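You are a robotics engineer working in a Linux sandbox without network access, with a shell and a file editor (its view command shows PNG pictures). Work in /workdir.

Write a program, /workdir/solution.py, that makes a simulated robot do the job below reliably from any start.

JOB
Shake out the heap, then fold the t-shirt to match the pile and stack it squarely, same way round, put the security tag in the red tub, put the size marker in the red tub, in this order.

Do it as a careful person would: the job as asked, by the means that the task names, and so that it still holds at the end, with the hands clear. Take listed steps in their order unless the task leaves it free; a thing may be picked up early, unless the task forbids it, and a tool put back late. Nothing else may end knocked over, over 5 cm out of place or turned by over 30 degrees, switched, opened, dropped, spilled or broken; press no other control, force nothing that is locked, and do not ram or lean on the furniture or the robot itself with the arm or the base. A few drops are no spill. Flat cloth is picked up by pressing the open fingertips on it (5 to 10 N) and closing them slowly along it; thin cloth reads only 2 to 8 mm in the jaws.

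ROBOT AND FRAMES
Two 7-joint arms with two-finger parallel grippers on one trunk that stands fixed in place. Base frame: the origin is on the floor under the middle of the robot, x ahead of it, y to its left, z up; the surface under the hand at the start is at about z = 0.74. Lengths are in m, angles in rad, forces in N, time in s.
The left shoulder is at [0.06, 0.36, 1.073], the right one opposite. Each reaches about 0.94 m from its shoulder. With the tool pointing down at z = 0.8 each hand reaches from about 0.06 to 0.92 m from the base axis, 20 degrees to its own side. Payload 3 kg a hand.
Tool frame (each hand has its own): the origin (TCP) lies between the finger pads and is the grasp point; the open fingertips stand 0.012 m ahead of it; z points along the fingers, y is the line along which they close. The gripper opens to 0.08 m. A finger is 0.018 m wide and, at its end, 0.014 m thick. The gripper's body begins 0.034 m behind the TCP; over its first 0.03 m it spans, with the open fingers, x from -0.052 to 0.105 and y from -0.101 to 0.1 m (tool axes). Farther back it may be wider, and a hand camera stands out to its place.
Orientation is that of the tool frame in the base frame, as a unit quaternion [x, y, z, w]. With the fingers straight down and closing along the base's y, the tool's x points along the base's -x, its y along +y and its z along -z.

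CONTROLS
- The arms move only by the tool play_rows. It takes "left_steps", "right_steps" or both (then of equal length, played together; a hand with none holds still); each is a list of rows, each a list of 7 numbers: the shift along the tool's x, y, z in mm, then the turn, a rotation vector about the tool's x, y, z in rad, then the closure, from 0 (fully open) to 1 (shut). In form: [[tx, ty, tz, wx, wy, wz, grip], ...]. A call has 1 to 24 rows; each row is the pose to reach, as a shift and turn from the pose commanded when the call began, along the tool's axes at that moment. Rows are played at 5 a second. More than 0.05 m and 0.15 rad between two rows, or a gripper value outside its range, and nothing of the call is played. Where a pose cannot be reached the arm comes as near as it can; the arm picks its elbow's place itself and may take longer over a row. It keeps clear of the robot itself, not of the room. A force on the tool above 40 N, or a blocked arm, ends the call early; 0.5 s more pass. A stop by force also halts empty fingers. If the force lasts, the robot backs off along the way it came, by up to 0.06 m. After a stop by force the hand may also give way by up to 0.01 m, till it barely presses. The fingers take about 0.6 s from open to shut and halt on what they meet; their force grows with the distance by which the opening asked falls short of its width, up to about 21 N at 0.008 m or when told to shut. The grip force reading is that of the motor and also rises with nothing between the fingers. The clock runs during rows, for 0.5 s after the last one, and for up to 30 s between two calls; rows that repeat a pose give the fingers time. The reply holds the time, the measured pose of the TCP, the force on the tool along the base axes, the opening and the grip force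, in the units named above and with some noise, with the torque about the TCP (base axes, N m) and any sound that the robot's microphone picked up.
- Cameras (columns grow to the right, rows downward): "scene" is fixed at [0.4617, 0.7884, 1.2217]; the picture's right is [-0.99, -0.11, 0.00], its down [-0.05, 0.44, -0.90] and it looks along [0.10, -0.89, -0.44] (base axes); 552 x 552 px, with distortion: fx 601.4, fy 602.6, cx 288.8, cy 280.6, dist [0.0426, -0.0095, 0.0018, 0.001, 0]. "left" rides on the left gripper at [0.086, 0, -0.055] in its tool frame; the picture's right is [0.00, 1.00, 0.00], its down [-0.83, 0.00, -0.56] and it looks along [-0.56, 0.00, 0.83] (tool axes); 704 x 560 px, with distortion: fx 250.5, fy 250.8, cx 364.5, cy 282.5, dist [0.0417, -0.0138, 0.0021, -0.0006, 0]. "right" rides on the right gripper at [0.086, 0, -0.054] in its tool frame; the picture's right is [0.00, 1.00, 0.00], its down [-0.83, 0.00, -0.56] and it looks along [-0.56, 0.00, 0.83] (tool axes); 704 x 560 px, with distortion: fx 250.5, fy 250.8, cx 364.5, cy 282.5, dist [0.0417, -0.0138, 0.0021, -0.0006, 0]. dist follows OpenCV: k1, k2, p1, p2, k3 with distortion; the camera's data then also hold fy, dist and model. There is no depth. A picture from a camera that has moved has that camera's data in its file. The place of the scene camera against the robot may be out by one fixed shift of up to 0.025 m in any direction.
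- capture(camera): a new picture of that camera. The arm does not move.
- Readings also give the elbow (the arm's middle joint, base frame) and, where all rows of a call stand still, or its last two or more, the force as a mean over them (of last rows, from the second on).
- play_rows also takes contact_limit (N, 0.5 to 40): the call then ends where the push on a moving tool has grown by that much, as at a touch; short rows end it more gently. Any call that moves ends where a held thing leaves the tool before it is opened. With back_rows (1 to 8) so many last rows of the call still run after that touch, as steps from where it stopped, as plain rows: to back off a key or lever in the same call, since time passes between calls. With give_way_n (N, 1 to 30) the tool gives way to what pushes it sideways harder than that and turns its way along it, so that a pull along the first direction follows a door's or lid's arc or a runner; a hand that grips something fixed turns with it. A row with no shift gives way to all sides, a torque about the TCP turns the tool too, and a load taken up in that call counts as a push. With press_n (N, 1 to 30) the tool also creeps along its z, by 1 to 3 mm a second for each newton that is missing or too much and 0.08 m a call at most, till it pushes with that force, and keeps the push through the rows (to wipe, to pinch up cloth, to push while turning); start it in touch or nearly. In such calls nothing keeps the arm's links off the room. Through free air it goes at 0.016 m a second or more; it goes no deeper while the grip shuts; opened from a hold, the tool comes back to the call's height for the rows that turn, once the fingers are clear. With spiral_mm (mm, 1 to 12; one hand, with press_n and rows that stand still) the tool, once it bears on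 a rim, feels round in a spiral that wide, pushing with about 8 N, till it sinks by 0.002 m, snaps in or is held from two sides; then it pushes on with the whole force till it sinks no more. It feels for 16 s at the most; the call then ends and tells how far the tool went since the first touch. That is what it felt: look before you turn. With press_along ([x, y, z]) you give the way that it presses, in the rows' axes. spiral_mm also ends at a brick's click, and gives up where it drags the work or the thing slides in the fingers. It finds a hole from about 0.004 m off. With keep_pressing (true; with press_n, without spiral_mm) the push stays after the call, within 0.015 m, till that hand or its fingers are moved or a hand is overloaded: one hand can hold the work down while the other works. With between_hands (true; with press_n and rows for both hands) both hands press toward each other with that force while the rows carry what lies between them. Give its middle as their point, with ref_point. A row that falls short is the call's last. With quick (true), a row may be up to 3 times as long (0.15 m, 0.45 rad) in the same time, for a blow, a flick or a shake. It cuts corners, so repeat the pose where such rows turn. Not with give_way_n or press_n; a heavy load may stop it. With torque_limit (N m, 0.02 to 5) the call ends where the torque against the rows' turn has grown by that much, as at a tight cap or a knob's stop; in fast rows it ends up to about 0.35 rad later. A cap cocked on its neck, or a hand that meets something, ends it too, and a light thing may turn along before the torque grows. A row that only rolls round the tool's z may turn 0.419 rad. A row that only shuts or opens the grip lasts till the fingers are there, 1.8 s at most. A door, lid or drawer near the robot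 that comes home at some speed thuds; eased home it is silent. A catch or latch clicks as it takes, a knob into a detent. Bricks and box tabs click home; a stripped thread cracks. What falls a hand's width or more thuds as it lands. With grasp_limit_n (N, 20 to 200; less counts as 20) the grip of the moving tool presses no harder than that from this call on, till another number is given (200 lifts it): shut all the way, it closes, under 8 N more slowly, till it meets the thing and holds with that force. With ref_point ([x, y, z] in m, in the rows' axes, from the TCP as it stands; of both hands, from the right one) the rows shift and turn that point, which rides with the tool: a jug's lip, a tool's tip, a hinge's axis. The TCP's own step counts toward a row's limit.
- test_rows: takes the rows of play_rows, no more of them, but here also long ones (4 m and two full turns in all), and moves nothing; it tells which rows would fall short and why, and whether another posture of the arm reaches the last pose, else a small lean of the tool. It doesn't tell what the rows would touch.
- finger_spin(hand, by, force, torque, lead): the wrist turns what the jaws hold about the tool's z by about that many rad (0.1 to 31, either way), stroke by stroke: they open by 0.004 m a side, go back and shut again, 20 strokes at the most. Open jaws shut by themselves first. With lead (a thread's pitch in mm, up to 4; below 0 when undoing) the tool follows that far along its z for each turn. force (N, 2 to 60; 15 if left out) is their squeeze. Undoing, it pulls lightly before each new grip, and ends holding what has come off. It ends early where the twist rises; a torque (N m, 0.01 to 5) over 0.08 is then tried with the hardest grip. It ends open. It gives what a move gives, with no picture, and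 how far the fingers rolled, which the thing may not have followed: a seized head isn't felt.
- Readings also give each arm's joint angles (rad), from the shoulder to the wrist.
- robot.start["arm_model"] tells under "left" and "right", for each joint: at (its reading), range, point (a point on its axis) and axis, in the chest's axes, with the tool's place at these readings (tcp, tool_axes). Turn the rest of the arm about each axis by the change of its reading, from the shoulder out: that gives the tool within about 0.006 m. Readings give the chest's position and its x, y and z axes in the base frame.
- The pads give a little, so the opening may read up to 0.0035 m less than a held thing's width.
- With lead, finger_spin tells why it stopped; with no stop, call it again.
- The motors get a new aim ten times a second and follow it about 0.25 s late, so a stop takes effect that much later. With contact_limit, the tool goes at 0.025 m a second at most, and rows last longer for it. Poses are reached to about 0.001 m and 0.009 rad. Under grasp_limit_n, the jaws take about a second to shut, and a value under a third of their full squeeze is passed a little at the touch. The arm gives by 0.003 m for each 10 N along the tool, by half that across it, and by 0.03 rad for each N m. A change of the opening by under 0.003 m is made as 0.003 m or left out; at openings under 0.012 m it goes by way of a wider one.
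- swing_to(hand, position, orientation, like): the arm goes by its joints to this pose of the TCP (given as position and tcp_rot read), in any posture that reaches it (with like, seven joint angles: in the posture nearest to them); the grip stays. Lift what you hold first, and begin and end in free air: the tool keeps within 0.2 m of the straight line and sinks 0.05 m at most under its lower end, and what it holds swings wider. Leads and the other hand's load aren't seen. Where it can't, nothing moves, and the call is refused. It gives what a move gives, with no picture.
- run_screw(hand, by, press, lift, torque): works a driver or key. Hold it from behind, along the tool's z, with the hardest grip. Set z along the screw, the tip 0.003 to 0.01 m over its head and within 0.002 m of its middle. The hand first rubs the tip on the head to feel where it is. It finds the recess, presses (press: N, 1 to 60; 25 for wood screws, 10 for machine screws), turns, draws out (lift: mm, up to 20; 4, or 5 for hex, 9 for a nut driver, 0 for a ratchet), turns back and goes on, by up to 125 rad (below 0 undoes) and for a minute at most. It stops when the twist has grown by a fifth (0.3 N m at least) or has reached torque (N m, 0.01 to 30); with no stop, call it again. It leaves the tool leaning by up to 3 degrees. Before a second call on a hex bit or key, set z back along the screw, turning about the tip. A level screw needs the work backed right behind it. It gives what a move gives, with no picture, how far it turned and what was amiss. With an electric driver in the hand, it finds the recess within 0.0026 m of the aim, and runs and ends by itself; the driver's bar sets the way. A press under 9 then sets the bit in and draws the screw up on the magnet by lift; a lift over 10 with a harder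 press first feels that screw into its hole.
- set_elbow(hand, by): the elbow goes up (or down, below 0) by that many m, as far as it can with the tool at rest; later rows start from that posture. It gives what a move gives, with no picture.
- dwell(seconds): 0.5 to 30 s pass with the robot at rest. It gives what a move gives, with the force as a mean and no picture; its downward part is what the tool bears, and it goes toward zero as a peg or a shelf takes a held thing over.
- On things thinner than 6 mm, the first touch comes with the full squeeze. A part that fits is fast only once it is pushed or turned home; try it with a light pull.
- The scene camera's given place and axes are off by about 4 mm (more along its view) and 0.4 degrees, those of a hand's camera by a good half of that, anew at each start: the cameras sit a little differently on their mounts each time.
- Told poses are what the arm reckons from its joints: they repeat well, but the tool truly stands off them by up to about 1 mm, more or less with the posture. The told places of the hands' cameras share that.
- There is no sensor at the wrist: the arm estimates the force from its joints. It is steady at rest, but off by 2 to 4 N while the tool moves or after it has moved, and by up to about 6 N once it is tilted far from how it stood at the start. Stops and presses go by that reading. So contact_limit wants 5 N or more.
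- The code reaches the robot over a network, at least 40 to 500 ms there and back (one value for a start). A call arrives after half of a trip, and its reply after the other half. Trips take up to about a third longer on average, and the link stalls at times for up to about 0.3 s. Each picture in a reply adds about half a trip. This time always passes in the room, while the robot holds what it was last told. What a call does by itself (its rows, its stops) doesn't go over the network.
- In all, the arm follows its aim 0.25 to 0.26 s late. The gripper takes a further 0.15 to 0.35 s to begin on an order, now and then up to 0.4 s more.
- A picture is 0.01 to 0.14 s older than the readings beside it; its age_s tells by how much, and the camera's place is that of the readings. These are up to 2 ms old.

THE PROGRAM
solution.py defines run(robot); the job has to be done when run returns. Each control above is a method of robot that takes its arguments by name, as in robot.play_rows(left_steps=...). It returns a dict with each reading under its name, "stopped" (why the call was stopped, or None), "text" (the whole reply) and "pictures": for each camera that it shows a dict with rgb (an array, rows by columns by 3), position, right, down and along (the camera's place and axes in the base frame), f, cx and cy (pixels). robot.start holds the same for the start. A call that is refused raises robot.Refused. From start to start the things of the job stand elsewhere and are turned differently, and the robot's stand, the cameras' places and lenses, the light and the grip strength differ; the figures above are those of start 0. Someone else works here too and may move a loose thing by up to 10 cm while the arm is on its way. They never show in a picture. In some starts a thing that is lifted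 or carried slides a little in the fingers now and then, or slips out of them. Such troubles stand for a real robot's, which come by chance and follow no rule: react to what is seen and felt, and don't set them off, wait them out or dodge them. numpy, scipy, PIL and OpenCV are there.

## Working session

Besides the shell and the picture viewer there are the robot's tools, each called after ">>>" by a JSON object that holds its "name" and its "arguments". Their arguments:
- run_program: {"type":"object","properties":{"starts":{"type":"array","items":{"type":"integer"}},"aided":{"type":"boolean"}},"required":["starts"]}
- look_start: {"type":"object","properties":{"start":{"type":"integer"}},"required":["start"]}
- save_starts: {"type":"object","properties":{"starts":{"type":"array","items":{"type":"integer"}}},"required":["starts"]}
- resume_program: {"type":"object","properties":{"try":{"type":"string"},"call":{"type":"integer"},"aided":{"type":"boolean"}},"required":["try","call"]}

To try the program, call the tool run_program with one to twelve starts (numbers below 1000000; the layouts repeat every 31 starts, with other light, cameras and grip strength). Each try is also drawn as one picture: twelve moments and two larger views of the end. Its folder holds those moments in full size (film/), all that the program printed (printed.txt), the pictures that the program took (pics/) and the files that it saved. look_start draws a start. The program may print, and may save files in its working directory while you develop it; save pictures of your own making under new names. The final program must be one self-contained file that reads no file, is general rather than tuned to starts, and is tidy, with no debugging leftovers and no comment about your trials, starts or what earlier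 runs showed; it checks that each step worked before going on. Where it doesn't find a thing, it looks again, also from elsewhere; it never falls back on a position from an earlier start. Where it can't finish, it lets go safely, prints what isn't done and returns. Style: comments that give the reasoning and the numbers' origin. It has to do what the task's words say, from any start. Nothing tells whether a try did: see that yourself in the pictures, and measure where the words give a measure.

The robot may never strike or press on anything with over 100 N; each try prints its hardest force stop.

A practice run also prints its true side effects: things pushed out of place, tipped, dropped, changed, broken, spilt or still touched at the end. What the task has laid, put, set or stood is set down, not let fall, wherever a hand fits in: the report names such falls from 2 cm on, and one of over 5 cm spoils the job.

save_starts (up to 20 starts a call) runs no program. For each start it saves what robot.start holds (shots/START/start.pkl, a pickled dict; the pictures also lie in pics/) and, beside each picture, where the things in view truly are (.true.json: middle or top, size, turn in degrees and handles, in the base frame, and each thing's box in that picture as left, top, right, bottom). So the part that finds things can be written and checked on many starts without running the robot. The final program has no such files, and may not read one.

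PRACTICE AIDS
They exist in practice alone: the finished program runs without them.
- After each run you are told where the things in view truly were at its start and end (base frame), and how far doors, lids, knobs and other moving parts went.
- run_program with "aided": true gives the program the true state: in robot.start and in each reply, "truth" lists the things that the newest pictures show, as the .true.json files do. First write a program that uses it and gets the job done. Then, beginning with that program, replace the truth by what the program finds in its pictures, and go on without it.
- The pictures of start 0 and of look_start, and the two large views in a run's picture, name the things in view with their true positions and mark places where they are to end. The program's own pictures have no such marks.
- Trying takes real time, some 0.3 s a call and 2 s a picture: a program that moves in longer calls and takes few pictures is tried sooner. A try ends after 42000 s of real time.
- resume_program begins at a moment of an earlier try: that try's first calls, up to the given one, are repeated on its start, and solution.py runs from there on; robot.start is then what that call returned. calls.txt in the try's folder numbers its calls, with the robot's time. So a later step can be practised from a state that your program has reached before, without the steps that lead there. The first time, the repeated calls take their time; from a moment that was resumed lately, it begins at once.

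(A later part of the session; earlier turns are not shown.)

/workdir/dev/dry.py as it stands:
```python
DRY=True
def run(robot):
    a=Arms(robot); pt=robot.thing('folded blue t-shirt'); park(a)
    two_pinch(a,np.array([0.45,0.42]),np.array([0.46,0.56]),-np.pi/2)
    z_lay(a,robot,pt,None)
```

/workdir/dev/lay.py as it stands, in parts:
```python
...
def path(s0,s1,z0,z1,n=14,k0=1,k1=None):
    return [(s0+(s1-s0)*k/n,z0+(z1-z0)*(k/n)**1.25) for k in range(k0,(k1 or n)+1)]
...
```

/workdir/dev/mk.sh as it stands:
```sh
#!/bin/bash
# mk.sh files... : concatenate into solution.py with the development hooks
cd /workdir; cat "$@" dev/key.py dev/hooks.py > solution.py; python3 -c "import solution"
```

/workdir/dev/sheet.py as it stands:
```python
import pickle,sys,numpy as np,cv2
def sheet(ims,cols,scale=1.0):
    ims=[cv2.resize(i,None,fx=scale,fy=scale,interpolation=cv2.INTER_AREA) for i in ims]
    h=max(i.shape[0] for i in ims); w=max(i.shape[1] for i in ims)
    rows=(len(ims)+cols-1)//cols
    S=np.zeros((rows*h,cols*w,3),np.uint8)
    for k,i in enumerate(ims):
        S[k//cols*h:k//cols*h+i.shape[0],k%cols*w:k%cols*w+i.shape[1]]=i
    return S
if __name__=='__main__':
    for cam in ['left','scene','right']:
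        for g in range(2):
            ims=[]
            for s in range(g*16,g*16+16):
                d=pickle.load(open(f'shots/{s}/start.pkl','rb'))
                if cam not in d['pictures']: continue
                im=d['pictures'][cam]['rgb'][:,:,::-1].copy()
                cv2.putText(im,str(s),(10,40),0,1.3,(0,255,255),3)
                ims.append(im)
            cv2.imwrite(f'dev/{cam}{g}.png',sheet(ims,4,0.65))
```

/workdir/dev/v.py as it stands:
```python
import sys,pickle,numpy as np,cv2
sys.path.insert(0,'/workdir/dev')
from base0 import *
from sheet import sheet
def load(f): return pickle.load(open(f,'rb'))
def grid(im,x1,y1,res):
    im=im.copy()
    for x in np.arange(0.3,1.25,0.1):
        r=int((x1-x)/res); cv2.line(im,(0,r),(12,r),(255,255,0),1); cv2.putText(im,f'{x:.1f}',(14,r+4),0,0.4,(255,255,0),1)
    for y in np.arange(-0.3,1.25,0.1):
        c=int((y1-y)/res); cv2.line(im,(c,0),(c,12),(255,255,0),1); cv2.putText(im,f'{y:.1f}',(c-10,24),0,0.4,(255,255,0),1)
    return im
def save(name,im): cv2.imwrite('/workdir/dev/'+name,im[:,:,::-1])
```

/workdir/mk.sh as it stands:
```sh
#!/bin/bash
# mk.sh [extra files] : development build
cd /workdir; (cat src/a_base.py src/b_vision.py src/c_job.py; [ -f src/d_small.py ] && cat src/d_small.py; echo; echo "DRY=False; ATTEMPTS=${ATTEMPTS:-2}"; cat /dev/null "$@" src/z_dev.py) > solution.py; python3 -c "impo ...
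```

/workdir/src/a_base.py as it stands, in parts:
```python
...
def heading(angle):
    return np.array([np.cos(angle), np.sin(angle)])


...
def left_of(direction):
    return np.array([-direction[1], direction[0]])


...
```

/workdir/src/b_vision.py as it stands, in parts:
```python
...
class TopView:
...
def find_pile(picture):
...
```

```bash
cd /workdir && cat src/c_job.py
```

```text
STATION = np.array([0.44, 0.41])
STRIP_HALF = 0.089


class Line:
    def __init__(self, far, near):
        self.far = np.array(far)
        self.inward = unit(np.array(near) - self.far)
        self.across = left_of(-self.inward)

    def point(self, run, width=0.0):
        return self.far + run * self.inward + width * self.across


TOWARD = Line([0.675, 0.31], STATION)
AWAY = Line([0.70, 0.25], [0.31, 0.445])
AWAY_WIDE = Line([0.745, 0.185], [0.35, 0.30])


class Job:
    def __init__(self, robot):
        self.arms = Arms(robot)
        self.pile = None
        self.left_turn = 0.0

    # ---- looking ----

    def picture_from(self, position, lean=-0.25):
        here = self.arms.position("left")
        rise = [(at(here, max(here[2], 0.85)),)] * int(here[2] < 0.85)
        self.arms.move(left=rise + [(position, reaching("left", position, tool(0, lean)), OPEN, 0.1)])
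        return self.arms.look("left")

    def survey(self, y=0.55):
        return Cloth(self.picture_from(np.array([0.66, y, 1.12])), self.pile)

    def locate_pile(self):
        guesses = [self.pile.centre] if self.pile else []
        for guess in guesses + [np.array([0.58, y]) for y in (0.1, 0.25, -0.05)]:
            for _ in range(2):
                picture = self.picture_from(at(guess + [0.07, 0], 1.07))
                pile = find_pile(picture)
                if pile is None:
                    break
                if length(pile.centre - guess) < 0.04:
                    self.pile = pile
                    log("pile", pile.centre.round(3), round(bearing(pile.along), 3), round(pile.long, 3), round(pile.wide, 3), T_pile())  #dev
                    return picture
                guess = pile.centre
        raise Mishap("the pile was not found")

    def pile_left(self):
        return self.pile.corners()[:, 1].max()

    # ---- single moves ----

    def park_right(self):
        self.arms.swing("right", [0.45, -0.28, 1.05], FINGERS_DOWN, [0, 0, 0, 2.2, 0, 0.95, 0])

    def ready_right(self):
        position = np.array([0.42, 0.2, 0.98])
        self.arms.swing("right", position, stretched_right(position, 0.6), [0.9, 0.6, 0, 1.8, -0.3, 0.3, -2.7])

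    def pinch(self, hand, xy, rot, gap, floor=TABLE_Z):
        arms, grip, back = self.arms, opening(gap), -rot[:, 2]
        edge = 0.009 * np.sign(np.round(rot[2, 0], 2)) * rot[:, 0]
        touch = at(xy, floor + 0.004) + 0.012 * back + edge
        arms.move(**{hand: [(touch + 0.1 * back, rot, grip, 0.1), (touch + 0.025 * back,),
                            (touch + 0.007 * back, None, None, 0.012)]})
        here = arms.position(hand)
        arms.play({hand: [(here, rot, grip)] * 3 + [(here, rot, SHUT)]}, press_n=7,
                  press_along=list(map(float, rot.T @ -UP)))
        log("pinch", hand[0], T_what(xy), f"g{arms.gap(hand) * 1000:.1f}")  #dev
        if DRY: return True  #dev
        return 0.001 < arms.gap(hand) < 0.02

    def pinch_left(self, xy, closing, gap=0.04, later=0.0, floor=TABLE_Z):
        yaw = left_yaw(xy, closing, later)
        self.left_turn = yaw + later
        rot = tool(yaw)
        if wrist_span("left", at(xy, floor + 0.015), rot) > 0.708:
            rot = tool(yaw, 0.3 * np.sign(heading(yaw) @ (xy - SHOULDER["left"][:2])))
        return self.pinch("left", xy, rot, gap, floor)

    def pinch_right(self, xy, gap=0.04):
        return self.pinch("right", xy, stretched_right(at(xy, 0), 0.6), gap)

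    def stroke(self, xy, shift, spin=0.0, gap=0.03, closing=None):
        arms, grip = self.arms, opening(gap)
        yaw = left_yaw(xy, left_of(shift) if closing is None else closing, spin)
        arms.move(left=[(at(xy, 0.85), tool(yaw), grip, 0.1), (at(xy, 0.775),), (at(xy, 0.759), None, None, 0.012)])
        z = arms.position("left")[2]
        shares = np.linspace(0, 1, int(length(shift) / 0.015) + 2)
        arms.play({"left": [(at(xy + k * shift, z), tool(yaw + k * spin), grip) for k in [0, *shares]]}, press_n=4)
        log("stroke", xy.round(2), shift.round(2), round(spin, 2))  #dev

    def pinch_outline(self, choose, cloth=None, hold=None):
        """Pinch, with the left hand, the point of the outline that `choose` picks."""
        for attempt in range(4):
            cloth = cloth or self.survey()
            point = choose(cloth)
            inward = cloth.inward(point)
            if point[0] < TABLE_EDGE + 0.004 and attempt < 2:
                on_table = cloth.points[cloth.points[:, 0] > TABLE_EDGE + 0.03]
                if len(on_table):
                    self.stroke(on_table[length(on_table - point).argmin()], np.array([0.08, 0.0]))
                    cloth = None
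                    continue
            later = 0.0
            if hold is not None:
                later = wrap(bearing(hold) - bearing(point - self.arms.position("right")[:2]))
            if self.pinch_left(point + (0.014 + 0.004 * attempt) * inward, inward, later=later):
                return point
            self.arms.move(left=[(None, None, 0.4)])
            cloth = None
        raise Mishap("the cloth could not be pinched")

    def shake(self, xy, drop):
        top = at(xy, TABLE_Z + drop + 0.07)
        rot = reaching("left", top, tool(-0.6))
        self.arms.move(left=[(self.arms.position("left") + 0.15 * UP, None, None, 0.05), (top, rot, None, 0.08)])
        self.arms.play({"left": [(top + dz * UP, rot, SHUT) for dz in (-0.1, -0.1, 0.02, 0.02, -0.1, -0.1, 0, 0, 0, 0)]},
                       quick=True)
        self.check_hold("left")

    def check_hold(self, *hands):
        if DRY: return  #dev
        for hand in hands:
            if self.arms.gap(hand) < 0.0008:
                raise Mishap(f"the shirt slipped from the {hand} hand")

    def shake_and_trail(self, drop):
        start = np.array([0.58, min(self.pile_left() + 0.1, 0.36)])
        self.shake(start + [0, 0.04], drop)
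        end = at(start + (drop + 0.03) * unit(np.array([0.15, 1.0])), 0.77)
        self.arms.move(left=[(self.arms.position("left") - 0.08 * UP,),
                             (end - [0, 0.03, 0], reaching("left", end, tool(-0.6)), None, 0.06), (end,),
                             (None, None, 0.35)])
        return end[:2]

    def hand_over(self):
        arms = self.arms
        meet = np.array([0.55, 0.36, 0.975])
        out = unit(meet[:2] - SHOULDER["right"][:2])
        giving, taking = tool(bearing(out) - np.pi, 0.9), stretched_right(meet, 1.1)
        grasp = meet + 0.018 * giving[:, 2] - 0.016 * UP + 0.004 * taking[:, 2]
        back = -at(out, 0)
        arms.move(left=[(meet, giving, None, 0.05), (None,)],
                  right=[(grasp + 0.2 * back + 0.03 * UP, taking, 0.2, 0.05), (grasp + 0.1 * back, None, None, 0.1)])
        arms.move(right=[(grasp + 0.04 * back,), (grasp, None, None, 0.02), (None, None, SHUT)])
        log("handover", f"g{arms.gap('right') * 1000:.1f}")  #dev
        self.check_hold("right")
        arms.move(left=[(None, None, 0.4)])
        arms.move(left=[(meet - 0.07 * giving[:, 2],), ([0.63, 0.56, 1.1], tool(-1.0), OPEN, 0.1)])

    def move_right(self, position, pace=0.03):
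        position = np.array(position)
        self.arms.move(right=[(position, stretched_right(position), None, pace)])

    # ---- the shirt between both hands ----

    def pair_pose(self, line, run, z, width):
        right, left = at(line.point(run), z), at(line.point(run, width), z)
        return (right, stretched_right(right), SHUT), (left, reaching("left", left, tool(self.left_turn)), SHUT)

    def pair_to(self, line, width, *stops, pace=0.045):
        poses = [self.pair_pose(line, run, z, width) for run, z in stops]
        self.arms.move(right=[(*right, pace) for right, _ in poses], left=[(*left, pace) for _, left in poses])

    def pull_taut(self, known):
        """Lift the shirt by both hands and part them till it is taut. Returns the width to hold it at."""
        arms = self.arms
        start = min(known, 0.36) - 0.02
        right, left = self.pair_pose(AWAY, 0.22, 1.19, start)
        lifted = {hand: at(arms.position(hand), max(arms.position(hand)[2], 0.88)) for hand in SHOULDER}
        arms.move(right=[(lifted["right"], None, None, 0.06), (*right, 0.06)],
                  left=[(lifted["left"], None, None, 0.06), (*left, 0.06)])
        if DRY: return known  #dev
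        widths = np.arange(start + 0.005, min(start + 0.24, 0.43), 0.005)
        arms.play({"left": [self.pair_pose(AWAY, 0.22, 1.19, w)[1] for w in widths]}, contact_limit=5)
        width = length(arms.position("left") - arms.position("right"))
        log("taut", round(start, 2), round(width, 3))  #dev
        self.check_hold("left", "right")
        return width - 0.012

    def lay(self, line, width, runs, heights):
        shares = np.linspace(0, 1, 14)[1:]
        self.pair_to(line, width, *[(np.interp(k, (0, 1), runs), np.interp(k ** 1.25, (0, 1), heights)) for k in shares],
                     pace=0.048)

    def release(self, **wipes):
        arms = self.arms
        arms.move(**{hand: [(None, None, 0.72)] for hand in wipes})
        ends = {hand: arms.position(hand) + at(wipe, 0) for hand, wipe in wipes.items()}
        arms.move(**{hand: [(end, None, None, 0.012), (end - 0.09 * arms.rotation(hand)[:, 2],)]
                     for hand, end in ends.items()})

    def put_down_left(self, wipe):
        here = self.arms.position("left")
        rot = reaching("left", at(here, 0.77), tool(self.left_turn))
        self.arms.move(left=[(at(here, 0.768 + 0.1 * np.hypot(*rot[:2, 2])), rot, None, 0.03)])
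        self.release(left=wipe)

    def lay_toward(self, width, run, z):
        self.pair_to(TOWARD, width, *[(0, 1.18)] * 3)
        self.lay(TOWARD, width, (0, run), (1.18, z))

    def lay_hem_near(self, width):
        self.lay_toward(width, 0.35, 0.86)
        station = length(STATION - TOWARD.far)
        self.pair_to(TOWARD, width, (0.25, 0.91), (0.13, 0.905), (0.17, 0.85), (station - 0.012, 0.77), pace=0.035)
        self.release(left=0.03 * TOWARD.inward, right=0.03 * TOWARD.inward)
        self.ready_right()

    def lay_hem_far(self, width):
        self.pair_to(AWAY, width, (0.45, 1.18), (0.45, 1.18), (0.45, 1.18), (0.43, 1.08))
        self.lay(AWAY, width, (0.43, 0.012), (1.08, 0.802))
        lowest = 0.78 if self.pile_left() < 0.22 else 0.802
        right, _ = self.pair_pose(AWAY, 0.012, lowest, width)
        _, left = self.pair_pose(AWAY, -0.015, 0.768, width)
        self.arms.move(right=[(*right, 0.02)], left=[(*left, 0.02)])
        self.release(left=-0.03 * AWAY.inward, right=0.025 * heading(-0.9))
        self.move_right([0.55, 0.05, 0.98], 0.07)
        self.park_right()

    def lay_wide(self, width):
        self.pair_to(AWAY_WIDE, width, (0.43, 1.19), (0.43, 1.19), (0.43, 1.19), (0.41, 1.05))
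        self.lay(AWAY_WIDE, width, (0.41, 0.06), (1.05, 0.85))
        end = at(AWAY_WIDE.far, 0.83)
        self.arms.move(right=[(end, stretched_right(end), None, 0.03)])
        self.put_down_left(0.02 * AWAY_WIDE.across)

    # ---- step 1: shake out and open out ----

    def lift_heap(self):
        for z in (0.812, 0.79, 0.77):
            picture = self.picture_from(np.array([0.72, self.pile.centre[1] + 0.3, 1.1]))
            centre = Cloth(picture, self.pile, 0.785).points.mean(0)
            log("heap", centre.round(3), T_shirt())  #dev
            self.arms.move(left=[(at(centre, 0.9), reaching("left", at(centre, 0.9), tool()), 0.3, 0.1),
                                 (at(centre, z), None, None, 0.03), (None, None, SHUT)])
            if self.arms.gap("left") > 0.001:
                return
            self.arms.move(left=[(None, None, 0.3)])
        raise Mishap("the heap could not be gripped")

    def take_corner(self, released):
        self.pinch_outline(lambda cloth: cloth.best(-cloth.cover - (length(cloth.outline - released) < 0.1)))
        released = self.shake_and_trail(0.47)
        self.pinch_outline(lambda cloth: cloth.best(length(cloth.outline - released) - 0.1 * cloth.cover))
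        self.ready_right()
        self.shake(np.array([0.63, 0.68]), 0.47)
        self.arms.move(left=[(self.arms.position("left") - 0.08 * UP,)])
        self.hand_over()
        self.move_right([0.54, 0.3, 0.93])

    def find_hem(self):
        """Returns whether the collar end has been laid out for a look."""
        held = self.arms.position("right")[:2]
        choose = lambda cloth: cloth.best(np.where(cloth.outline[:, 1] > 0.42,
                                                   length(cloth.outline - held) - 0.1 * cloth.cover, -1))
        cloth = None
        for _ in range(5):
            point = self.pinch_outline(choose, cloth, AWAY.across)
            right = self.arms.position("right")
            width = self.pull_taut(length(at(point, TABLE_Z) - right) - 0.05)
            if width < 0.29:
                self.lay_hem_near(width)
                return True
            if width < 0.38:
                self.lay_toward(width, 0.39, 0.81)
                self.put_down_left(0.02 * TOWARD.across)
                way = -TOWARD.inward - 0.9 * TOWARD.across
            else:
                self.lay_wide(width)
                way = AWAY_WIDE.inward - 0.15 * AWAY_WIDE.across
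            cloth = self.survey()
            log("area", round(cloth.area, 3))  #dev
            if width >= 0.38 and cloth.area > 0.108:
                self.release(right=np.zeros(2))
                self.ready_right()
                return False
            choose = lambda cloth, way=way: cloth.corner(way)
        raise Mishap("the hem was not found")

    def hem_corners(self, cloth):
        return [cloth.corner(TOWARD.inward + side * 0.8 * TOWARD.across) for side in (-1, 1)]

    def front_is_up(self, cloth):
        right, left = self.hem_corners(cloth)
        up = -TOWARD.inward
        middle = cloth.points[abs((cloth.points - (right + left) / 2) @ TOWARD.across) < 0.02]
        if not len(middle):
            return None
        neck = middle[np.argmax(middle @ up)] - 0.02 * up
        front, back = neck_seams(self.picture_from(at(neck + [0.04, 0], 0.92)), neck, up)
        log("seams", round(front, 3), round(back, 3), neck.round(3), T_face())  #dev
        if front > 0.04:
            return True
        return False if back > 0.04 else None

    def take_hem(self, cloth):
        for _ in range(4):
            right, left = self.hem_corners(cloth)
            across = unit(left - right)
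            up = -left_of(across)
            spot = right + 0.013 * up + 0.012 * across
            if (length(spot - SHOULDER["right"][:2]) > 0.866 or spot[0] < TABLE_EDGE + 0.01
                    or spot[1] < self.pile_left() + 0.095):
                start = right + 0.035 * cloth.inward(right)
                self.stroke(start, STATION - spot)
            elif self.pinch_right(spot, 0.036):
                break
            else:
                self.release(right=np.zeros(2))
            cloth = self.survey()
        else:
            raise Mishap("the right hem corner could not be pinched")
        later = wrap(bearing(AWAY.across) - bearing(across))
        if not self.pinch_left(left + 0.013 * up - 0.012 * across, up, 0.036, later):
            self.arms.move(left=[(None, None, 0.4)])
            self.pinch_outline(lambda cloth: self.hem_corners(cloth)[1], None, AWAY.across)
        return self.pull_taut(0.23)

    def cross_hem(self, cloth):
        right, _ = self.hem_corners(cloth)
        self.pinch_outline(lambda cloth: self.hem_corners(cloth)[1], cloth)
        self.arms.move(left=[(at(self.arms.position("left"), 0.82),), (at(right + [0.18, 0.1], 0.9),)])
        self.hand_over()
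        self.move_right([0.63, 0.28, 0.87])
        self.pinch_outline(lambda cloth: cloth.best(np.where(length(cloth.outline - right) < 0.12,
                                                             cloth.outline @ heading(2.75), -9)), None, AWAY.across)
        return self.pull_taut(0.2)

    def lay_face_down(self, collar_shows):
        doubts = 0
        for _ in range(5):
            cloth = self.survey()
            front = self.front_is_up(cloth) if collar_shows else None
            doubts += collar_shows and front is None
            if doubts > 1:
                break
            width = self.cross_hem(cloth) if front is False else self.take_hem(cloth)
            if width > 0.3:
                raise Mishap("the hands do not hold the hem")
            if front:
                return self.lay_hem_far(width)
            self.lay_hem_near(width)
            collar_shows = True
        raise Mishap("the collar was not found")

    # ---- step 2: fold ----

    def fitted(self):
        cloth = self.survey(0.5)
        fit = Fit(cloth, np.pi + np.arange(-0.7, 0.4, 0.025))
        log("fit", round(float(fit.misfit), 3), fit.point(0.415).round(3), round(wrap(bearing(fit.up) - np.pi), 2), "area", round(cloth.area, 3))  #dev
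        if fit.misfit > 0.2:
            raise Mishap("the shirt does not lie flat")
        return cloth, fit

    def draw_onto_table(self):
        neck = np.array([0.437, max(0.5, self.pile_left() + 0.26)])
        hem = neck + 0.415 * heading(-0.1)
        smoothed = 0
        for _ in range(7):
            cloth, fit = self.fitted()
            error = neck - fit.point(0.415)
            corners = [cloth.corner(side * fit.side - fit.up) for side in (-1, 1)]
            if error[0] > 0.015 or length(hem - fit.hem) > 0.07:
                spin = 0.7 * wrap(bearing(neck - hem) - bearing(fit.up))
                self.stroke(fit.point(0.04), hem - fit.hem, spin, FULL_GAP, fit.side)
            elif error[1] > 0.015:
                sleeve = cloth.corner(-fit.side + 0.3 * fit.up)
                self.stroke(sleeve + 0.03 * cloth.inward(sleeve), np.array([max(error[0], 0), error[1] + 0.01]))
            elif smoothed < 2 and (fit.misfit > 0.05 or length(corners[0] - corners[1]) < 0.275):
                corner = corners[smoothed]
                outward = unit(corner - fit.point(0.1))
                self.stroke(corner - 0.028 * outward, 0.025 * outward)
                smoothed += 1
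            else:
                break
        return cloth, fit

    def turn_flap(self, edge, out, travel, height):
        grasp = edge - 0.009 * out
        if not self.pinch_left(grasp, out, 0.03):
            return self.arms.move(left=[(None, None, 0.5)])
        z = self.arms.position("left")[2]
        angles = np.linspace(0, np.pi, max(7, int(length(travel) / 0.018)))[1:]
        arc = [at(grasp + travel * (1 - np.cos(a)) / 2, z + (0.768 - z) * a / np.pi + height * np.sin(a)) for a in angles]
        self.arms.move(left=[(point,) for point in arc])
        self.release(left=-min(0.05, 0.4 * length(travel) + 0.01) * out)

    def fold_sides(self, cloth, fit):
        for side in (1, -1):
            out = side * fit.side
            for _ in range(4):
                up = (cloth.outline - fit.hem) @ fit.up
                beyond = (cloth.outline - fit.hem) @ out - STRIP_HALF
                log("profile", side, [int(1000 * beyond[abs(up - h) < 0.015].max(initial=-0.1)) for h in (0.03, 0.1, 0.2, 0.28, 0.33, 0.38)])  #dev
                sleeve = np.argmax(np.where((up > 0.27) & (up < 0.32), beyond, -1))
                upper = np.argmax(np.where(up > 0.2, beyond, -1))
                lower = np.argmax(np.where((up > 0.025) & (up < 0.06), beyond, -1))
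                if beyond[sleeve] > 0.095:
                    depth = beyond[sleeve]
                    self.turn_flap(cloth.outline[sleeve], out, 0.042 * fit.up - (2 * depth - 0.069) * out, 0.55 * depth - 0.006)
                elif beyond[upper] > 0.024:
                    pick = sleeve if beyond[sleeve] > beyond[upper] - 0.015 else upper
                    depth = beyond[pick]
                    self.turn_flap(cloth.outline[pick], out, 0.01 * fit.up - (2 * depth - 0.025) * out, 0.5 * depth + 0.01)
                elif beyond[lower] > 0.024:
                    depth = beyond[lower]
                    self.turn_flap(cloth.outline[lower], out, -(2 * depth - 0.025) * out, 0.4 * depth + 0.005)
                else:
                    break
                cloth = self.survey(0.5)
            else:
                raise Mishap("a side could not be folded in")
        return cloth

    def shoulders(self, cloth):
        strip = Box(cloth.points)
        along = (cloth.outline - strip.centre) @ strip.along
        across = (cloth.outline - strip.centre) @ strip.across
        band = across[abs(along - along.min() - 0.075) < 0.025]
        spots = [cloth.best(np.where(abs(across - a) < 0.004, -along, -9)) + 0.014 * strip.along
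                 for a in (band.min() + 0.018, band.max() - 0.018)]
        log("strip", round(strip.long, 3), round(strip.wide, 3), round(np.ptp(band), 3), spots[0].round(3))  #dev
        return strip, *spots

    def take_shoulders(self):
        self.locate_pile()
        self.ready_right()
        for _ in range(5):
            strip, right, left = self.shoulders(self.survey(0.5))
            if (length(right - SHOULDER["right"][:2]) > 0.866 or min(right[0], left[0]) < TABLE_EDGE + 0.008
                    or right[1] < self.pile_left() + 0.095):
                shift = STATION - [0, 0.005] - right
                shift[0] = max(shift[0], TABLE_EDGE + 0.015 - left[0])
                spin = -(shift @ strip.across) / 0.38
                self.stroke((right + left) / 2 + 0.09 * strip.along, shift - 0.09 * -spin * strip.across, spin, FULL_GAP, strip.along)
            elif self.pinch_right(right):
                break
            else:
                self.release(right=np.zeros(2))
        else:
            raise Mishap("the right shoulder could not be pinched")
        later = bearing(self.pile.along) - bearing(strip.along)
        for deeper in (0, 0.008):
            if self.pinch_left(left + deeper * strip.along, strip.along, later=later):
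                return
            self.release(left=np.zeros(2))
        raise Mishap("the left shoulder could not be pinched")

    def lay_on_pile(self):
        arms, pile = self.arms, self.pile
        right, left = arms.position("right")[:2], arms.position("left")[:2]
        width, middle, facing = length(left - right), (left + right) / 2, bearing(left - right) - np.pi / 2
        rots = {hand: arms.rotation(hand) for hand in SHOULDER}

        def carry(*stops):
            routes = {"left": [], "right": []}
            for xy, z, angle, pace in stops:
                for hand, side in (("left", 1), ("right", -1)):
                    position = at(xy + side * width / 2 * left_of(heading(angle)), z)
                    rot = reaching(hand, position, turn((angle - facing) * UP) @ rots[hand])
                    routes[hand].append((position, rot, None, pace))
            arms.move(**routes)

        def over_pile(along, above, pace=0.025):
            return pile.centre + along * pile.along, PILE_TOP + above, bearing(pile.along), pace

        carry((middle, 0.79, facing, 0.02), (middle + [0.04, -0.015], 0.95, facing, 0.04),
              (middle + [0.07, -0.09], 1.23, facing, 0.04), *[over_pile(0.075, 0.455, 0.03)] * 7)
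        self.check_hold("left", "right")
        T_snap(arms, "hang")  #dev
        carry(over_pile(0.055, 0.428, 0.02), over_pile(-0.14, 0.22))
        T_snap(arms, "half")  #dev
        carry(over_pile(-0.05, 0.183), over_pile(0.03, 0.113), over_pile(0.078, 0.04, 0.02), over_pile(0.078, 0.04))
        self.release(left=0.05 * pile.along, right=0.05 * pile.along)
        arms.move(right=[(arms.position("right") + [-0.05, -0.12, 0.05],)])
        self.park_right()

    def let_go(self):
        arms = self.arms
        for hand, spot in (("right", [0.5, 0.36, 0.84]), ("left", [0.6, 0.62, 0.8])):
            if arms.grip[hand] > 0.9 and arms.gap(hand) > 0.0008:
                spot = np.array(spot)
                rot = stretched_right(spot) if hand == "right" else tool(-0.6)
                arms.move(**{hand: [(at(arms.position(hand), max(arms.position(hand)[2], 0.86)),), (spot, rot)]})
        for hand in SHOULDER:
            arms.move(**{hand: [(None, None, 0.3), (at(arms.position(hand), max(arms.position(hand)[2], 0.93)),)]})
        self.park_right()
        arms.swing("left", [0.66, 0.55, 1.12], tool(0, -0.25), [-0.2, 0.5, -0.2, 1.2, 0, 1.7, -0.4])

    def fold_and_stack(self):
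        for attempt in range(ATTEMPTS):
            try:
                released = np.zeros(2)
                if attempt == 0:
                    self.lift_heap()
                    released = self.shake_and_trail(0.33)
                self.take_corner(released)
                self.lay_face_down(self.find_hem())
                self.fold_sides(*self.draw_onto_table())
                self.take_shoulders()
                self.lay_on_pile()
                self.picture_from(at(self.pile.centre + [0.07, 0], 1.07))
                T_snap(self.arms, "end")  #dev
                return True
            except Mishap as mishap:
                log("MISHAP", mishap)  #dev
                self.let_go()
        return False


def run(robot):
    job = Job(robot)
    job.park_right()
    job.locate_pile()
    job.fold_and_stack()
```

```bash
cd /workdir && cat src/z_dev.py src/dry.py dev/brief.py dev/tops.py dev/show.py; ls; ls runs 2>/dev/null | tail -30
```

```text
# ---- development hooks (not part of the final program) ----
import pickle as _pk, time as _tm, builtins as _bi
_T0=_tm.time(); _NOW={'t':0.0,'n':0,'truth':None,'shirt':None,'pile':None}
def log(*a):
    with open('log.txt','a') as f: _bi.print(f"[{_NOW['t']:6.1f}s c{_NOW['n']} r{_tm.time()-_T0:.0f}]",*a,file=f)
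def _thing(name):
    t=[t for t in (_NOW['truth'] or []) if t['name']==name and 'centre' in t]
    return max(t,key=lambda t:t['centre'][2]) if t else None
def T_pile():
    t=_thing('folded blue t-shirt'); return t and (t['centre'][:2],round(np.radians(t['yaw']+90),3))
def T_shirt(): return _NOW['shirt'] and _NOW['shirt']['centre']
def _C(): t=_NOW['shirt']; return np.array(t['own_corners']+[t['neck']])[:,:2]
def T_what(p):
    if not _NOW['shirt']: return '?'
    D=length(_C()-p); o=np.argsort(D)
    return '/'.join(f"{['h0','h1','s2','s3','n'][k]}:{int(D[k]*100)}" for k in o[:3] if k==o[0] or D[k]<0.08)
def T_face():
    if not _NOW['shirt']: return '?'
    C=_C(); v=C[4]-C[:2].mean(0); return ('h0-left' if left_of(v)@(C[0]-C[1])>0 else 'h0-right')+f" neck {C[4]}"
def T_snap(arms,txt):
    arms.look('scene'); t=_thing('blue t-shirt'); log(txt,t and {k:t[k] for k in (('own_corners','neck','corners','top_z') if txt=='end' else ('own_corners',))})
class _Spy:
    def __init__(s,robot): s._r=robot; s.start=robot.start; s.Refused=robot.Refused; s._k=0; _NOW['truth']=robot.start.get('truth'); _NOW['shirt']=_thing('blue t-shirt')
    def __getattr__(s,name):
        fn=getattr(s._r,name)
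        def call(**kw):
            r=fn(**kw); _NOW['t']=r.get('time',_NOW['t']); _NOW['n']+=1
            if name=='capture':
                s._k+=1; cam=kw['camera']; _NOW['truth']=r.get('truth'); t=_thing('blue t-shirt'); _NOW['shirt']=t or _NOW['shirt']
                _pk.dump(dict(r['pictures'][cam],truth=r.get('truth'),state={k:v for k,v in r.items() if k not in('pictures','truth','text')}),open(f'p{s._k:02d}_{cam}.pkl','wb'))
                log('picture',s._k,cam,*([f"open {t['lies_open']} top {t['top_z']}"] if t else []))
            elif name in('play_rows','swing_to'):
                o={k:v for k,v in kw.items() if not k.endswith('_steps') and k not in('press_along','orientation','like','position')}
                with open('moves.txt','a') as f:
                    _bi.print(_NOW['n'],r['time'],o,*[f"| {h[0]} n{len(kw.get(h+'_steps',''))} {r[h+'_position']} gap {r[h+'_finger_gap']} F {r[h+'_contact_force']} q {r[h+'_joint angles']}" for h in('left','right') if h+'_steps' in kw or kw.get('hand')==h],file=f)
                    extra=[l for l in r['text'].split('\n') if not l.startswith(('left_','right_','time','chest')) and 'allow a turn' not in l]
                    if extra: _bi.print('     ',extra,file=f)
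                if r['stopped']: log('STOP',r['stopped'][:110])
            return r
        return call
_run=run
def run(robot):
    import traceback
    try: _run(_Spy(robot))
    except Exception: log(traceback.format_exc()); _bi.print('EXC',traceback.format_exc()[-250:])

DRY=True; ATTEMPTS=1
def run(robot):
    # the motions alone, with the heap left where it is only in starts where it is out of the way: raise the table
    global TABLE_Z
    job=Job(robot); a=job.arms
    def step(name,f,*x):
        try: f(*x); log('ok',name)
        except Mishap as m: log('FAIL',name,m)
    job.park_right(); job.locate_pile()
    job.lift_heap(); job.shake(np.array([0.6,0.5]),0.3); a.move(left=[([0.72,0.72,0.95],tool(-0.6)),([0.86,0.72,0.8],tool(-0.3,0.5)),(None,None,0.2)])
    job.survey(); job.ready_right(); step('shake',job.shake,np.array([0.63,0.68]),0.47); step('ho',job.hand_over); job.move_right([0.54,0.3,0.93])
    job.survey(); job.pinch_left(np.array([0.55,0.66]),np.array([0,1.]),later=-0.3); step('taut',job.pull_taut,0.42); step('wide',job.lay_wide,0.42)
    job.survey(); job.pinch_left(np.array([0.46,0.45]),np.array([1,0.]),later=-1.3); step('taut',job.pull_taut,0.33); step('toward',job.lay_toward,0.33,0.39,0.81); step('put',job.put_down_left,0.02*TOWARD.across)
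    job.survey(); job.pinch_left(np.array([0.58,0.37]),np.array([-1,0.3]),later=1.3); step('taut',job.pull_taut,0.26); step('near',job.lay_hem_near,0.26)
    job.survey(); job.picture_from(at([0.78,0.45],0.92)); job.pinch_left(np.array([0.55,0.66]),np.array([0.4,-1])); a.move(left=[(at(a.position('left'),0.82),),(at(STATION+[0.18,0.1],0.9),)]); step('ho',job.hand_over); job.move_right([0.63,0.28,0.87])
    job.survey(); step('pinchA',job.pinch_left,STATION,np.array([1,-0.3]),0.04,-1.3); step('taut',job.pull_taut,0.26); step('near',job.lay_hem_near,0.26)
    job.survey(); step('pr',job.pinch_right,STATION); job.pinch_left(np.array([0.55,0.66]),np.array([1,-0.4])); step('taut',job.pull_taut,0.26); step('far',job.lay_hem_far,0.26)
    job.locate_pile(); job.ready_right(); job.survey(0.5); step('pr',job.pinch_right,STATION); job.pinch_left(np.array([0.44,0.555]),np.array([1,0.])); step('pile',job.lay_on_pile); step('letgo',job.let_go)
import sys,glob,re
for d in sorted(glob.glob(f'/workdir/runs/{sys.argv[1]}_start*'),key=lambda d:int(d.split('start')[1])):
    out=[]
    for l in open(d+'/log.txt'):
        m=re.match(r'\[\s*([\d.]+)s c(\d+) r\d+\] (.*)',l)
        if not m:
            if 'Error' in l or 'Mishap:' in l: out.append(l.strip()[-70:])
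            continue
        t,c,x=m.groups(); w=x.split()
        if w[0]=='picture': out.append(f"[p{w[1]} c{c} {w[4] if len(w)>4 else ''}]")
        elif w[0]=='pinched': out.append(f"g{float(w[-1])*1000:.1f}")
        elif w[0] in('STOP','Traceback'):
            if 'as much as was asked' not in x and w[0]=='STOP': out.append(x[:90])
        else: out.append(x)
    print(d.split('/')[-1],t+'s:',' '.join(out))
import sys,glob,re
sys.path.insert(0,'/workdir/dev')
from v import load,save,sheet
import numpy as np,cv2,core
def top(f,cell=0.002,half=(0.26,0.32),mark=True,centre=None):
    p=load(f); t=[t for t in (p.get('truth') or []) if t['name']=='blue t-shirt']
    if centre is not None: c=np.array(centre)
    elif t: c=np.array(t[0]['own_corners']+[t[0]['neck']]+t[0]['corners']); c=(c.min(0)+c.max(0))/2
    else:
        v=core.TopView(p); m=v.blue()&(v.xy[...,1]>0.3); c=v.xy[m].mean(0) if m.any() else [0.65,0.55]
    v=core.TopView(p,(c[0]-half[0],c[0]+half[0]),(c[1]-half[1],c[1]+half[1]),cell=cell); im=v.rgb.copy()
    if t and mark:
        for k,q in enumerate(t[0]['own_corners']+[t[0]['neck']]):
            u=(np.array(q[:2])-v.origin)/cell; cv2.circle(im,(int(u[1]),int(u[0])),3,[(255,0,0),(255,128,0),(0,255,0),(0,255,255),(255,255,0)][k],1)
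    im=im[::-1,::-1].copy()
    cv2.putText(im,f.split('/')[-2].split('start')[-1]+' '+f.split('/')[-1][:3]+(f" {t[0]['lies_open']}" if t else ''),(3,14),0,0.45,(0,0,0),1)
    return im
if __name__=='__main__':
    out,cols,cell=sys.argv[1],int(sys.argv[2]),float(sys.argv[3])
    save(out,sheet([top(f,cell) for f in sys.argv[4:]],cols))
import sys,glob
sys.path.insert(0,'/workdir/dev'); sys.path.insert(0,'/workdir')
from v import *
# show.py out cols scale files...
out,cols,sc=sys.argv[1],int(sys.argv[2]),float(sys.argv[3]); ims=[]
for f in sys.argv[4:]:
    p=load(f); im=p['rgb'].copy()
    for t in (p.get('truth') or []):
        if t['name']=='blue t-shirt':
            for k,q in enumerate(t['own_corners']+[t['neck']]):
                u=project(p,q); 
                if u[0]>-1000: cv2.circle(im,tuple(u.astype(int)),4,[(255,0,0),(255,128,0),(0,255,0),(0,255,255),(255,255,0)][k],1)
    if p['down'][2]>0: im=im[::-1,::-1].copy()
    cv2.putText(im,f.split('/')[-2][-8:]+' '+f.split('/')[-1][:-4],(5,25),0,0.8,(255,255,0),2); ims.append(im)
save(out,sheet(ims,cols,sc))
dev
mk.sh
pics
runs
shots
solution.py
src
start0
009_start1
009_start14
009_start2
009_start27
009_start3
009_start4
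009_start5
009_start7
010_start0
011_start13
011_start27
012_start0
012_start1
012_start14
012_start15
012_start2
012_start27
012_start3
012_start4
012_start5
012_start7
013_start4
014_start4
015_start13
015_start27
016_start4
017_start4
018_start4
019_start13
019_start27
```

```bash
cd /workdir && sed -i 's/(\[0.86,0.72,0.8\],tool(-0.3,0.5))/([0.80,0.70,0.8],tool(-0.3,0.5))/' src/dry.py && ./mk.sh src/dry.py && python3 - <<'E'
import sys; sys.path.insert(0,'dev')
import pickle,numpy as np, solution as S, cv2
from v import *
for r in ('019_start13','019_start27'):
    import glob
    f=sorted(glob.glob(f'runs/{r}/p*_left.pkl'))[0]
    p=load(f)
    print(f,[t for t in p['truth'] if 'folded' in t['name']])
    b=S.find_pile(p); print(b.centre,b.long,b.wide,p['position'])
E
```

```text
runs/019_start13/p01_left.pkl [{'name': 'folded blue t-shirt', 'centre': [0.583, -0.065, 0.771], 'size': [0.189, 0.229, 0.021], 'yaw': -84.0, 'tilt': 0, 'foot_top_z': [0.761, 0.782]}, {'name': 'folded blue t-shirt', 'centre': [0.594, -0.057, 0.75], 'size': [0.189, 0.229, 0.021], 'yaw': -87.0, 'tilt': 0, 'foot_top_z': [0.738, 0.762]}]
[ 0.57789981 -0.05824801] 0.2144348919391632 0.18660379946231842 [0.5796 0.1007 1.1433]
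runs/019_start27/p01_left.pkl [{'name': 'folded blue t-shirt', 'centre': [0.575, 0.213, 0.771], 'size': [0.189, 0.229, 0.021], 'yaw': -82.0, 'tilt': 0, 'foot_top_z': [0.761, 0.782]}, {'name': 'folded blue t-shirt', 'centre': [0.586, 0.224, 0.75], 'size': [0.189, 0.229, 0.021], 'yaw': -84.0, 'tilt': 0, 'foot_top_z': [0.738, 0.762]}]
[0.57332754 0.21004365] 0.211990624666214 0.17974266409873962 [0.5799 0.0999 1.1435]
```

```bash
cd /workdir && python3 - <<'E'
import sys; sys.path.insert(0,'dev')
import pickle,numpy as np, solution as S, cv2, glob
from v import *
ims=[]
for r in ('019_start13','019_start27'):
    for f in sorted(glob.glob(f'runs/{r}/p*_left.pkl'))[:2]:
        p=load(f)
        t=[t for t in p['truth'] if 'folded' in t['name']]
        if not t: continue
        t=t[0]
        c=np.array(t['centre'][:2])
        v=S.TopView(p,c,(0.17,0.15),S.PILE_TOP,0.001)
        im=v.rgb.astype(np.uint8).copy()
        a=S.heading(np.radians(t['yaw']+90)); b=S.left_of(a)
        cs=np.array([c+i*a*0.229/2+j*b*0.189/2 for i,j in((1,1),(1,-1),(-1,-1),(-1,1))])
        u=((cs-v.xy[0,0])/0.001)[:,::-1].astype(np.int32)
        cv2.polylines(im,[u],True,(255,0,0),1)
        ims.append(im[::-1,::-1].copy())
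save('o.png',sheet(ims,4))
E
```

```text
(no output)
```

View /workdir/dev/o.png

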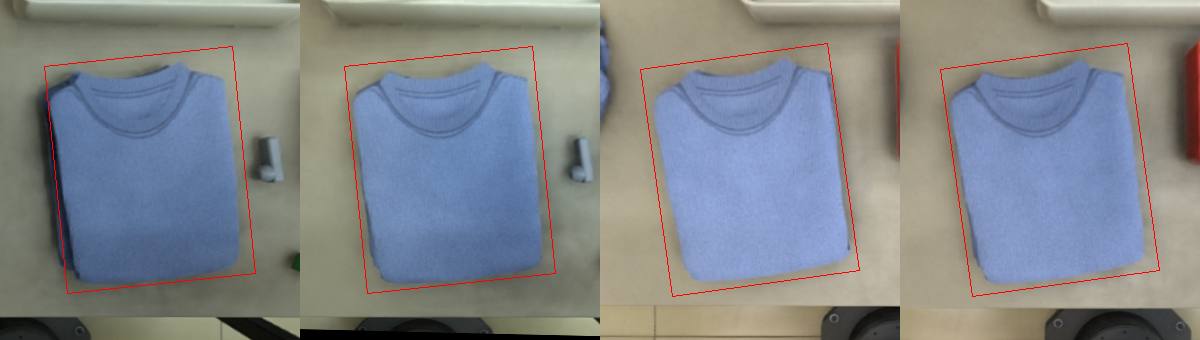

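>>> {"name": "run_program", "arguments": {"starts": [13,27], "aided": true}}

```text
start 13: the program ran to its end; ended at 234 s after 110 calls; force stops 0; side effects: none; picture: runs/020_start13/film.png
truly, at the start (base frame, m): blue t-shirt middle [0.669, 0.293, 0.77], its own corners (two of the hem, then the upper outer ends) [[0.598, 0.285, 0.742], [0.653, 0.291, 0.741], [0.705, 0.191, 0.741], [0.609, 0.368, 0.741]], the middle of its top edge [0.755, 0.266, 0.744], 20% lying open; security tag middle [0.596, -0.206, 0.749], turned -172.0 degrees; red tub top [0.626, -0.321, 0.743], turned 93.0 degrees; size marker middle [0.482, -0.253, 0.75], turned -22.0 degrees; folded blue t-shirt middle [0.583, -0.065, 0.771], turned -84.0 degrees; folded blue t-shirt middle [0.594, -0.057, 0.75], turned -87.0 degrees; rim block pack middle [0.545, -0.599, 0.802], turned -85.0 degrees; red tub middle [0.626, -0.321, 0.762], turned 93.0 degrees; lint sheet pack middle [0.615, -0.599, 0.807], turned -86.0 degrees; lint sheet pack middle [0.545, -0.682, 0.807], turned -85.0 degrees; rim block pack middle [0.615, -0.682, 0.802], turned -94.0 degrees; display hook middle [0.735, -0.54, 0.807], turned -90.0 degrees
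truly, at the end (base frame, m): blue t-shirt middle [0.756, 0.715, 0.762], its own corners (two of the hem, then the upper outer ends) [[0.692, 0.74, 0.766], [0.768, 0.74, 0.773], [0.748, 0.595, 0.741], [0.624, 0.748, 0.741]], the middle of its top edge [0.695, 0.663, 0.743], 24% lying open; security tag middle [0.596, -0.206, 0.749], turned -172.0 degrees; red tub top [0.626, -0.321, 0.743], turned 93.0 degrees; size marker middle [0.482, -0.253, 0.75], turned -22.0 degrees; red tub middle [0.626, -0.321, 0.762], turned 93.0 degrees; folded blue t-shirt middle [0.583, -0.065, 0.771], turned -84.0 degrees; folded blue t-shirt middle [0.594, -0.057, 0.75], turned -87.0 degrees; rim block pack middle [0.545, -0.599, 0.802], turned -85.0 degrees; lint sheet pack middle [0.615, -0.599, 0.807], turned -86.0 degrees

start 27: the program ran to its end; ended at 191 s after 95 calls; force stops 0; side effects: none; picture: runs/020_start27/film.png
truly, at the start (base frame, m): blue t-shirt middle [0.651, 0.468, 0.77], its own corners (two of the hem, then the upper outer ends) [[0.722, 0.476, 0.742], [0.666, 0.469, 0.741], [0.615, 0.569, 0.741], [0.711, 0.392, 0.741]], the middle of its top edge [0.564, 0.494, 0.744], 20% lying open; security tag middle [0.518, -0.095, 0.749], turned -92.0 degrees; red tub top [0.647, 0.01, 0.743], turned -88.0 degrees; size marker middle [0.548, -0.036, 0.75], turned -142.0 degrees; lint sheet pack middle [0.615, -0.399, 0.807], turned -86.0 degrees; rim block pack middle [0.545, -0.399, 0.802], turned -85.0 degrees; display hook middle [0.735, -0.34, 0.807], turned -90.0 degrees; folded blue t-shirt middle [0.575, 0.213, 0.771], turned -82.0 degrees; folded blue t-shirt middle [0.586, 0.224, 0.75], turned -84.0 degrees; display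 hook middle [0.735, -0.4, 0.807], turned -90.0 degrees; lint sheet pack middle [0.545, -0.482, 0.807], turned -85.0 degrees; rim block pack middle [0.615, -0.482, 0.802], turned -94.0 degrees; display hook middle [0.735, -0.46, 0.807], turned -90.0 degrees; red tub middle [0.647, 0.01, 0.762], turned -88.0 degrees
truly, at the end (base frame, m): blue t-shirt middle [0.755, 0.682, 0.762], its own corners (two of the hem, then the upper outer ends) [[0.808, 0.722, 0.741], [0.794, 0.678, 0.756], [0.672, 0.701, 0.741], [0.777, 0.648, 0.741]], the middle of its top edge [0.654, 0.636, 0.745], 26% lying open; security tag middle [0.518, -0.095, 0.749], turned -92.0 degrees; red tub top [0.647, 0.01, 0.743], turned -88.0 degrees; size marker middle [0.548, -0.036, 0.75], turned -142.0 degrees; folded blue t-shirt middle [0.575, 0.213, 0.771], turned -82.0 degrees; folded blue t-shirt middle [0.586, 0.224, 0.75], turned -84.0 degrees; clothes basket middle [0.858, 0.074, 0.765], turned -89.0 degrees; red tub middle [0.647, 0.01, 0.762], turned -88.0 degrees; display hook middle [0.735, -0.34, 0.807], turned -90.0 degrees; lint sheet pack middle [0.615, -0.399, 0.807], turned -86.0 degrees
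EXC p.array([0.44,0.555]),np.array([1,0.])); step('pile',job.lay_on_pile); step('letgo',job.let_go)
    ~~~~~~~~~~~~~~~^^
  File "solution.py", line 383, in locate_pile
    raise Mishap("the pile was not found")
<run_path>.Mishap: the pile was not found
```

```bash
cd /workdir && python3 dev/brief.py 020; grep -h -B1 -i "reach\|short\|block" runs/020_start*/moves.txt | cut -c1-330 | head -40
```

```text
020_start13 233.8s: [p1 c3 0.2] [p2 c5 0.2] pile [ 0.578 -0.064] 0.087 0.213 0.178 ([0.583, -0.065], np.float64(0.105)) [p3 c7 0.2] heap [0.666 0.286] [0.669, 0.293, 0.77] [p4 c13 0.24] FAIL shake the left hand fell short handover g0.0 ok ho [p5 c22 0.24] pinch l s3:11 g0.0 ok taut ok wide [p6 c33 0.24] pinch l n:31 g0.0 ok taut ok toward ok put [p7 c43 0.24] pinch l s2:28 g0.0 ok taut ok near [p8 c54 0.24] [p9 c56 0.24] pinch l s3:11 g0.0 handover g0.0 ok ho [p10 c66 0.24] pinch l n:35 g0.0 ok pinchA ok taut ok near [p11 c77 0.24] pinch r n:35 g0.0 ok pr pinch l s3:11 g0.0 ok taut FAIL far the left hand fell short [p12 c89 0.24] pile [ 0.578 -0.064] 0.091 0.214 0.178 ([0.583, -0.065], np.float64(0.105)) [p13 c92 0.24] pinch r n:35 g0.0 ok pr pinch l s3:26 g0.0 [p14 c99 0.24] hang {'own_corners': [[0.692, 0.74, 0.766], [0.768, 0.74, 0.773], [0.748, 0.595, 0.741], [0.624, 0.748, 0.741]]} [p15 c101 0.24] half {'own_corners': [[0.692, 0.74, 0.766], [0.768, 0.74, 0.773], [0.748, 0.595, 0.741], [0.624, 0.748, 0.741]]} ok pile ok letgo
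020_start27 191.1s: [p1 c3 0.2] [p2 c5 0.2] pile [0.572 0.213] 0.148 0.213 0.177 ([0.575, 0.213], np.float64(0.14)) [p3 c7 0.2] heap [0.649 0.471] [0.651, 0.468, 0.77] [p4 c13 0.26] FAIL shake the left hand fell short handover g0.0 ok ho [p5 c22 0.26] pinch l n:10 g0.0 ok taut ok wide [p6 c33 0.26] pinch l n:26 g0.0 ok taut ok toward ok put [p7 c43 0.26] pinch l n:27 g0.0 ok taut ok near [p8 c54 0.26] [p9 c56 0.26] pinch l n:10 g0.0 handover g0.0 ok ho [p10 c66 0.26] pinch l n:31 g0.0 ok pinchA ok taut ok near [p11 c77 0.26] pinch r n:31 g0.0 ok pr pinch l n:10 g0.0 ok taut FAIL far the left hand fell short [p12 c89 0.26] [p13 c91 0.26] [p14 c93 0.26] [p15 c95 0.26] <run_path>.Mishap: the pile was not found
15 33.0 {'quick': True} | l n6 [0.6597, 0.5493, 1.2617] gap 0.0799 F [-0.8, 2.7, 0.3] q [-0.176, 0.721, -0.304, 0.464, 0.115, 2.201, -0.374]
      ['left hand out of reach, approached as far as the arm can: row 3 (row 3: the arm is stretched; short by 0.008 m and 0.0 rad)']
--
87 182.4 {} | l n6 [0.8541, 0.4639, 0.768] gap 0.022 F [-0.9, 1.4, -1.2] q [-0.087, 1.442, -0.147, 0.492, 0.157, 1.211, -2.11] | r n6 [0.7053, 0.2346, 0.7804] gap 0.022 F [0.7, 1.5, 0.8] q [0.609, 1.381, 0.229, 0.855, -0.408, 0.258, -2.981]
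      ['left hand out of reach, approached as far as the arm can: row 3 (row 3: the arm is stretched; short by 0.003 m and 0.0 rad)']
--
15 32.6 {'quick': True} | l n6 [0.6589, 0.5507, 1.2616] gap 0.08 F [1.0, -1.4, 0.3] q [-0.23, 0.693, -0.14, 0.499, 0.01, 2.185, -0.342]
      ['left hand out of reach, approached as far as the arm can: row 3 (row 3: the arm is stretched; short by 0.008 m and 0.0 rad)']
--
87 183.4 {} | l n6 [0.8533, 0.4628, 0.7669] gap 0.0221 F [0.4, -1.2, 1.0] q [-0.138, 1.428, 0.026, 0.517, -0.023, 1.203, -2.077] | r n6 [0.7061, 0.234, 0.8017] gap 0.0221 F [-0.5, 1.1, 0.7] q [0.593, 1.314, 0.229, 0.939, -0.438, 0.213, -2.948]
      ['left hand out of reach, approached as far as the arm can: row 3 (row 3: the arm is stretched; short by 0.005 m and 0.0 rad)']
```

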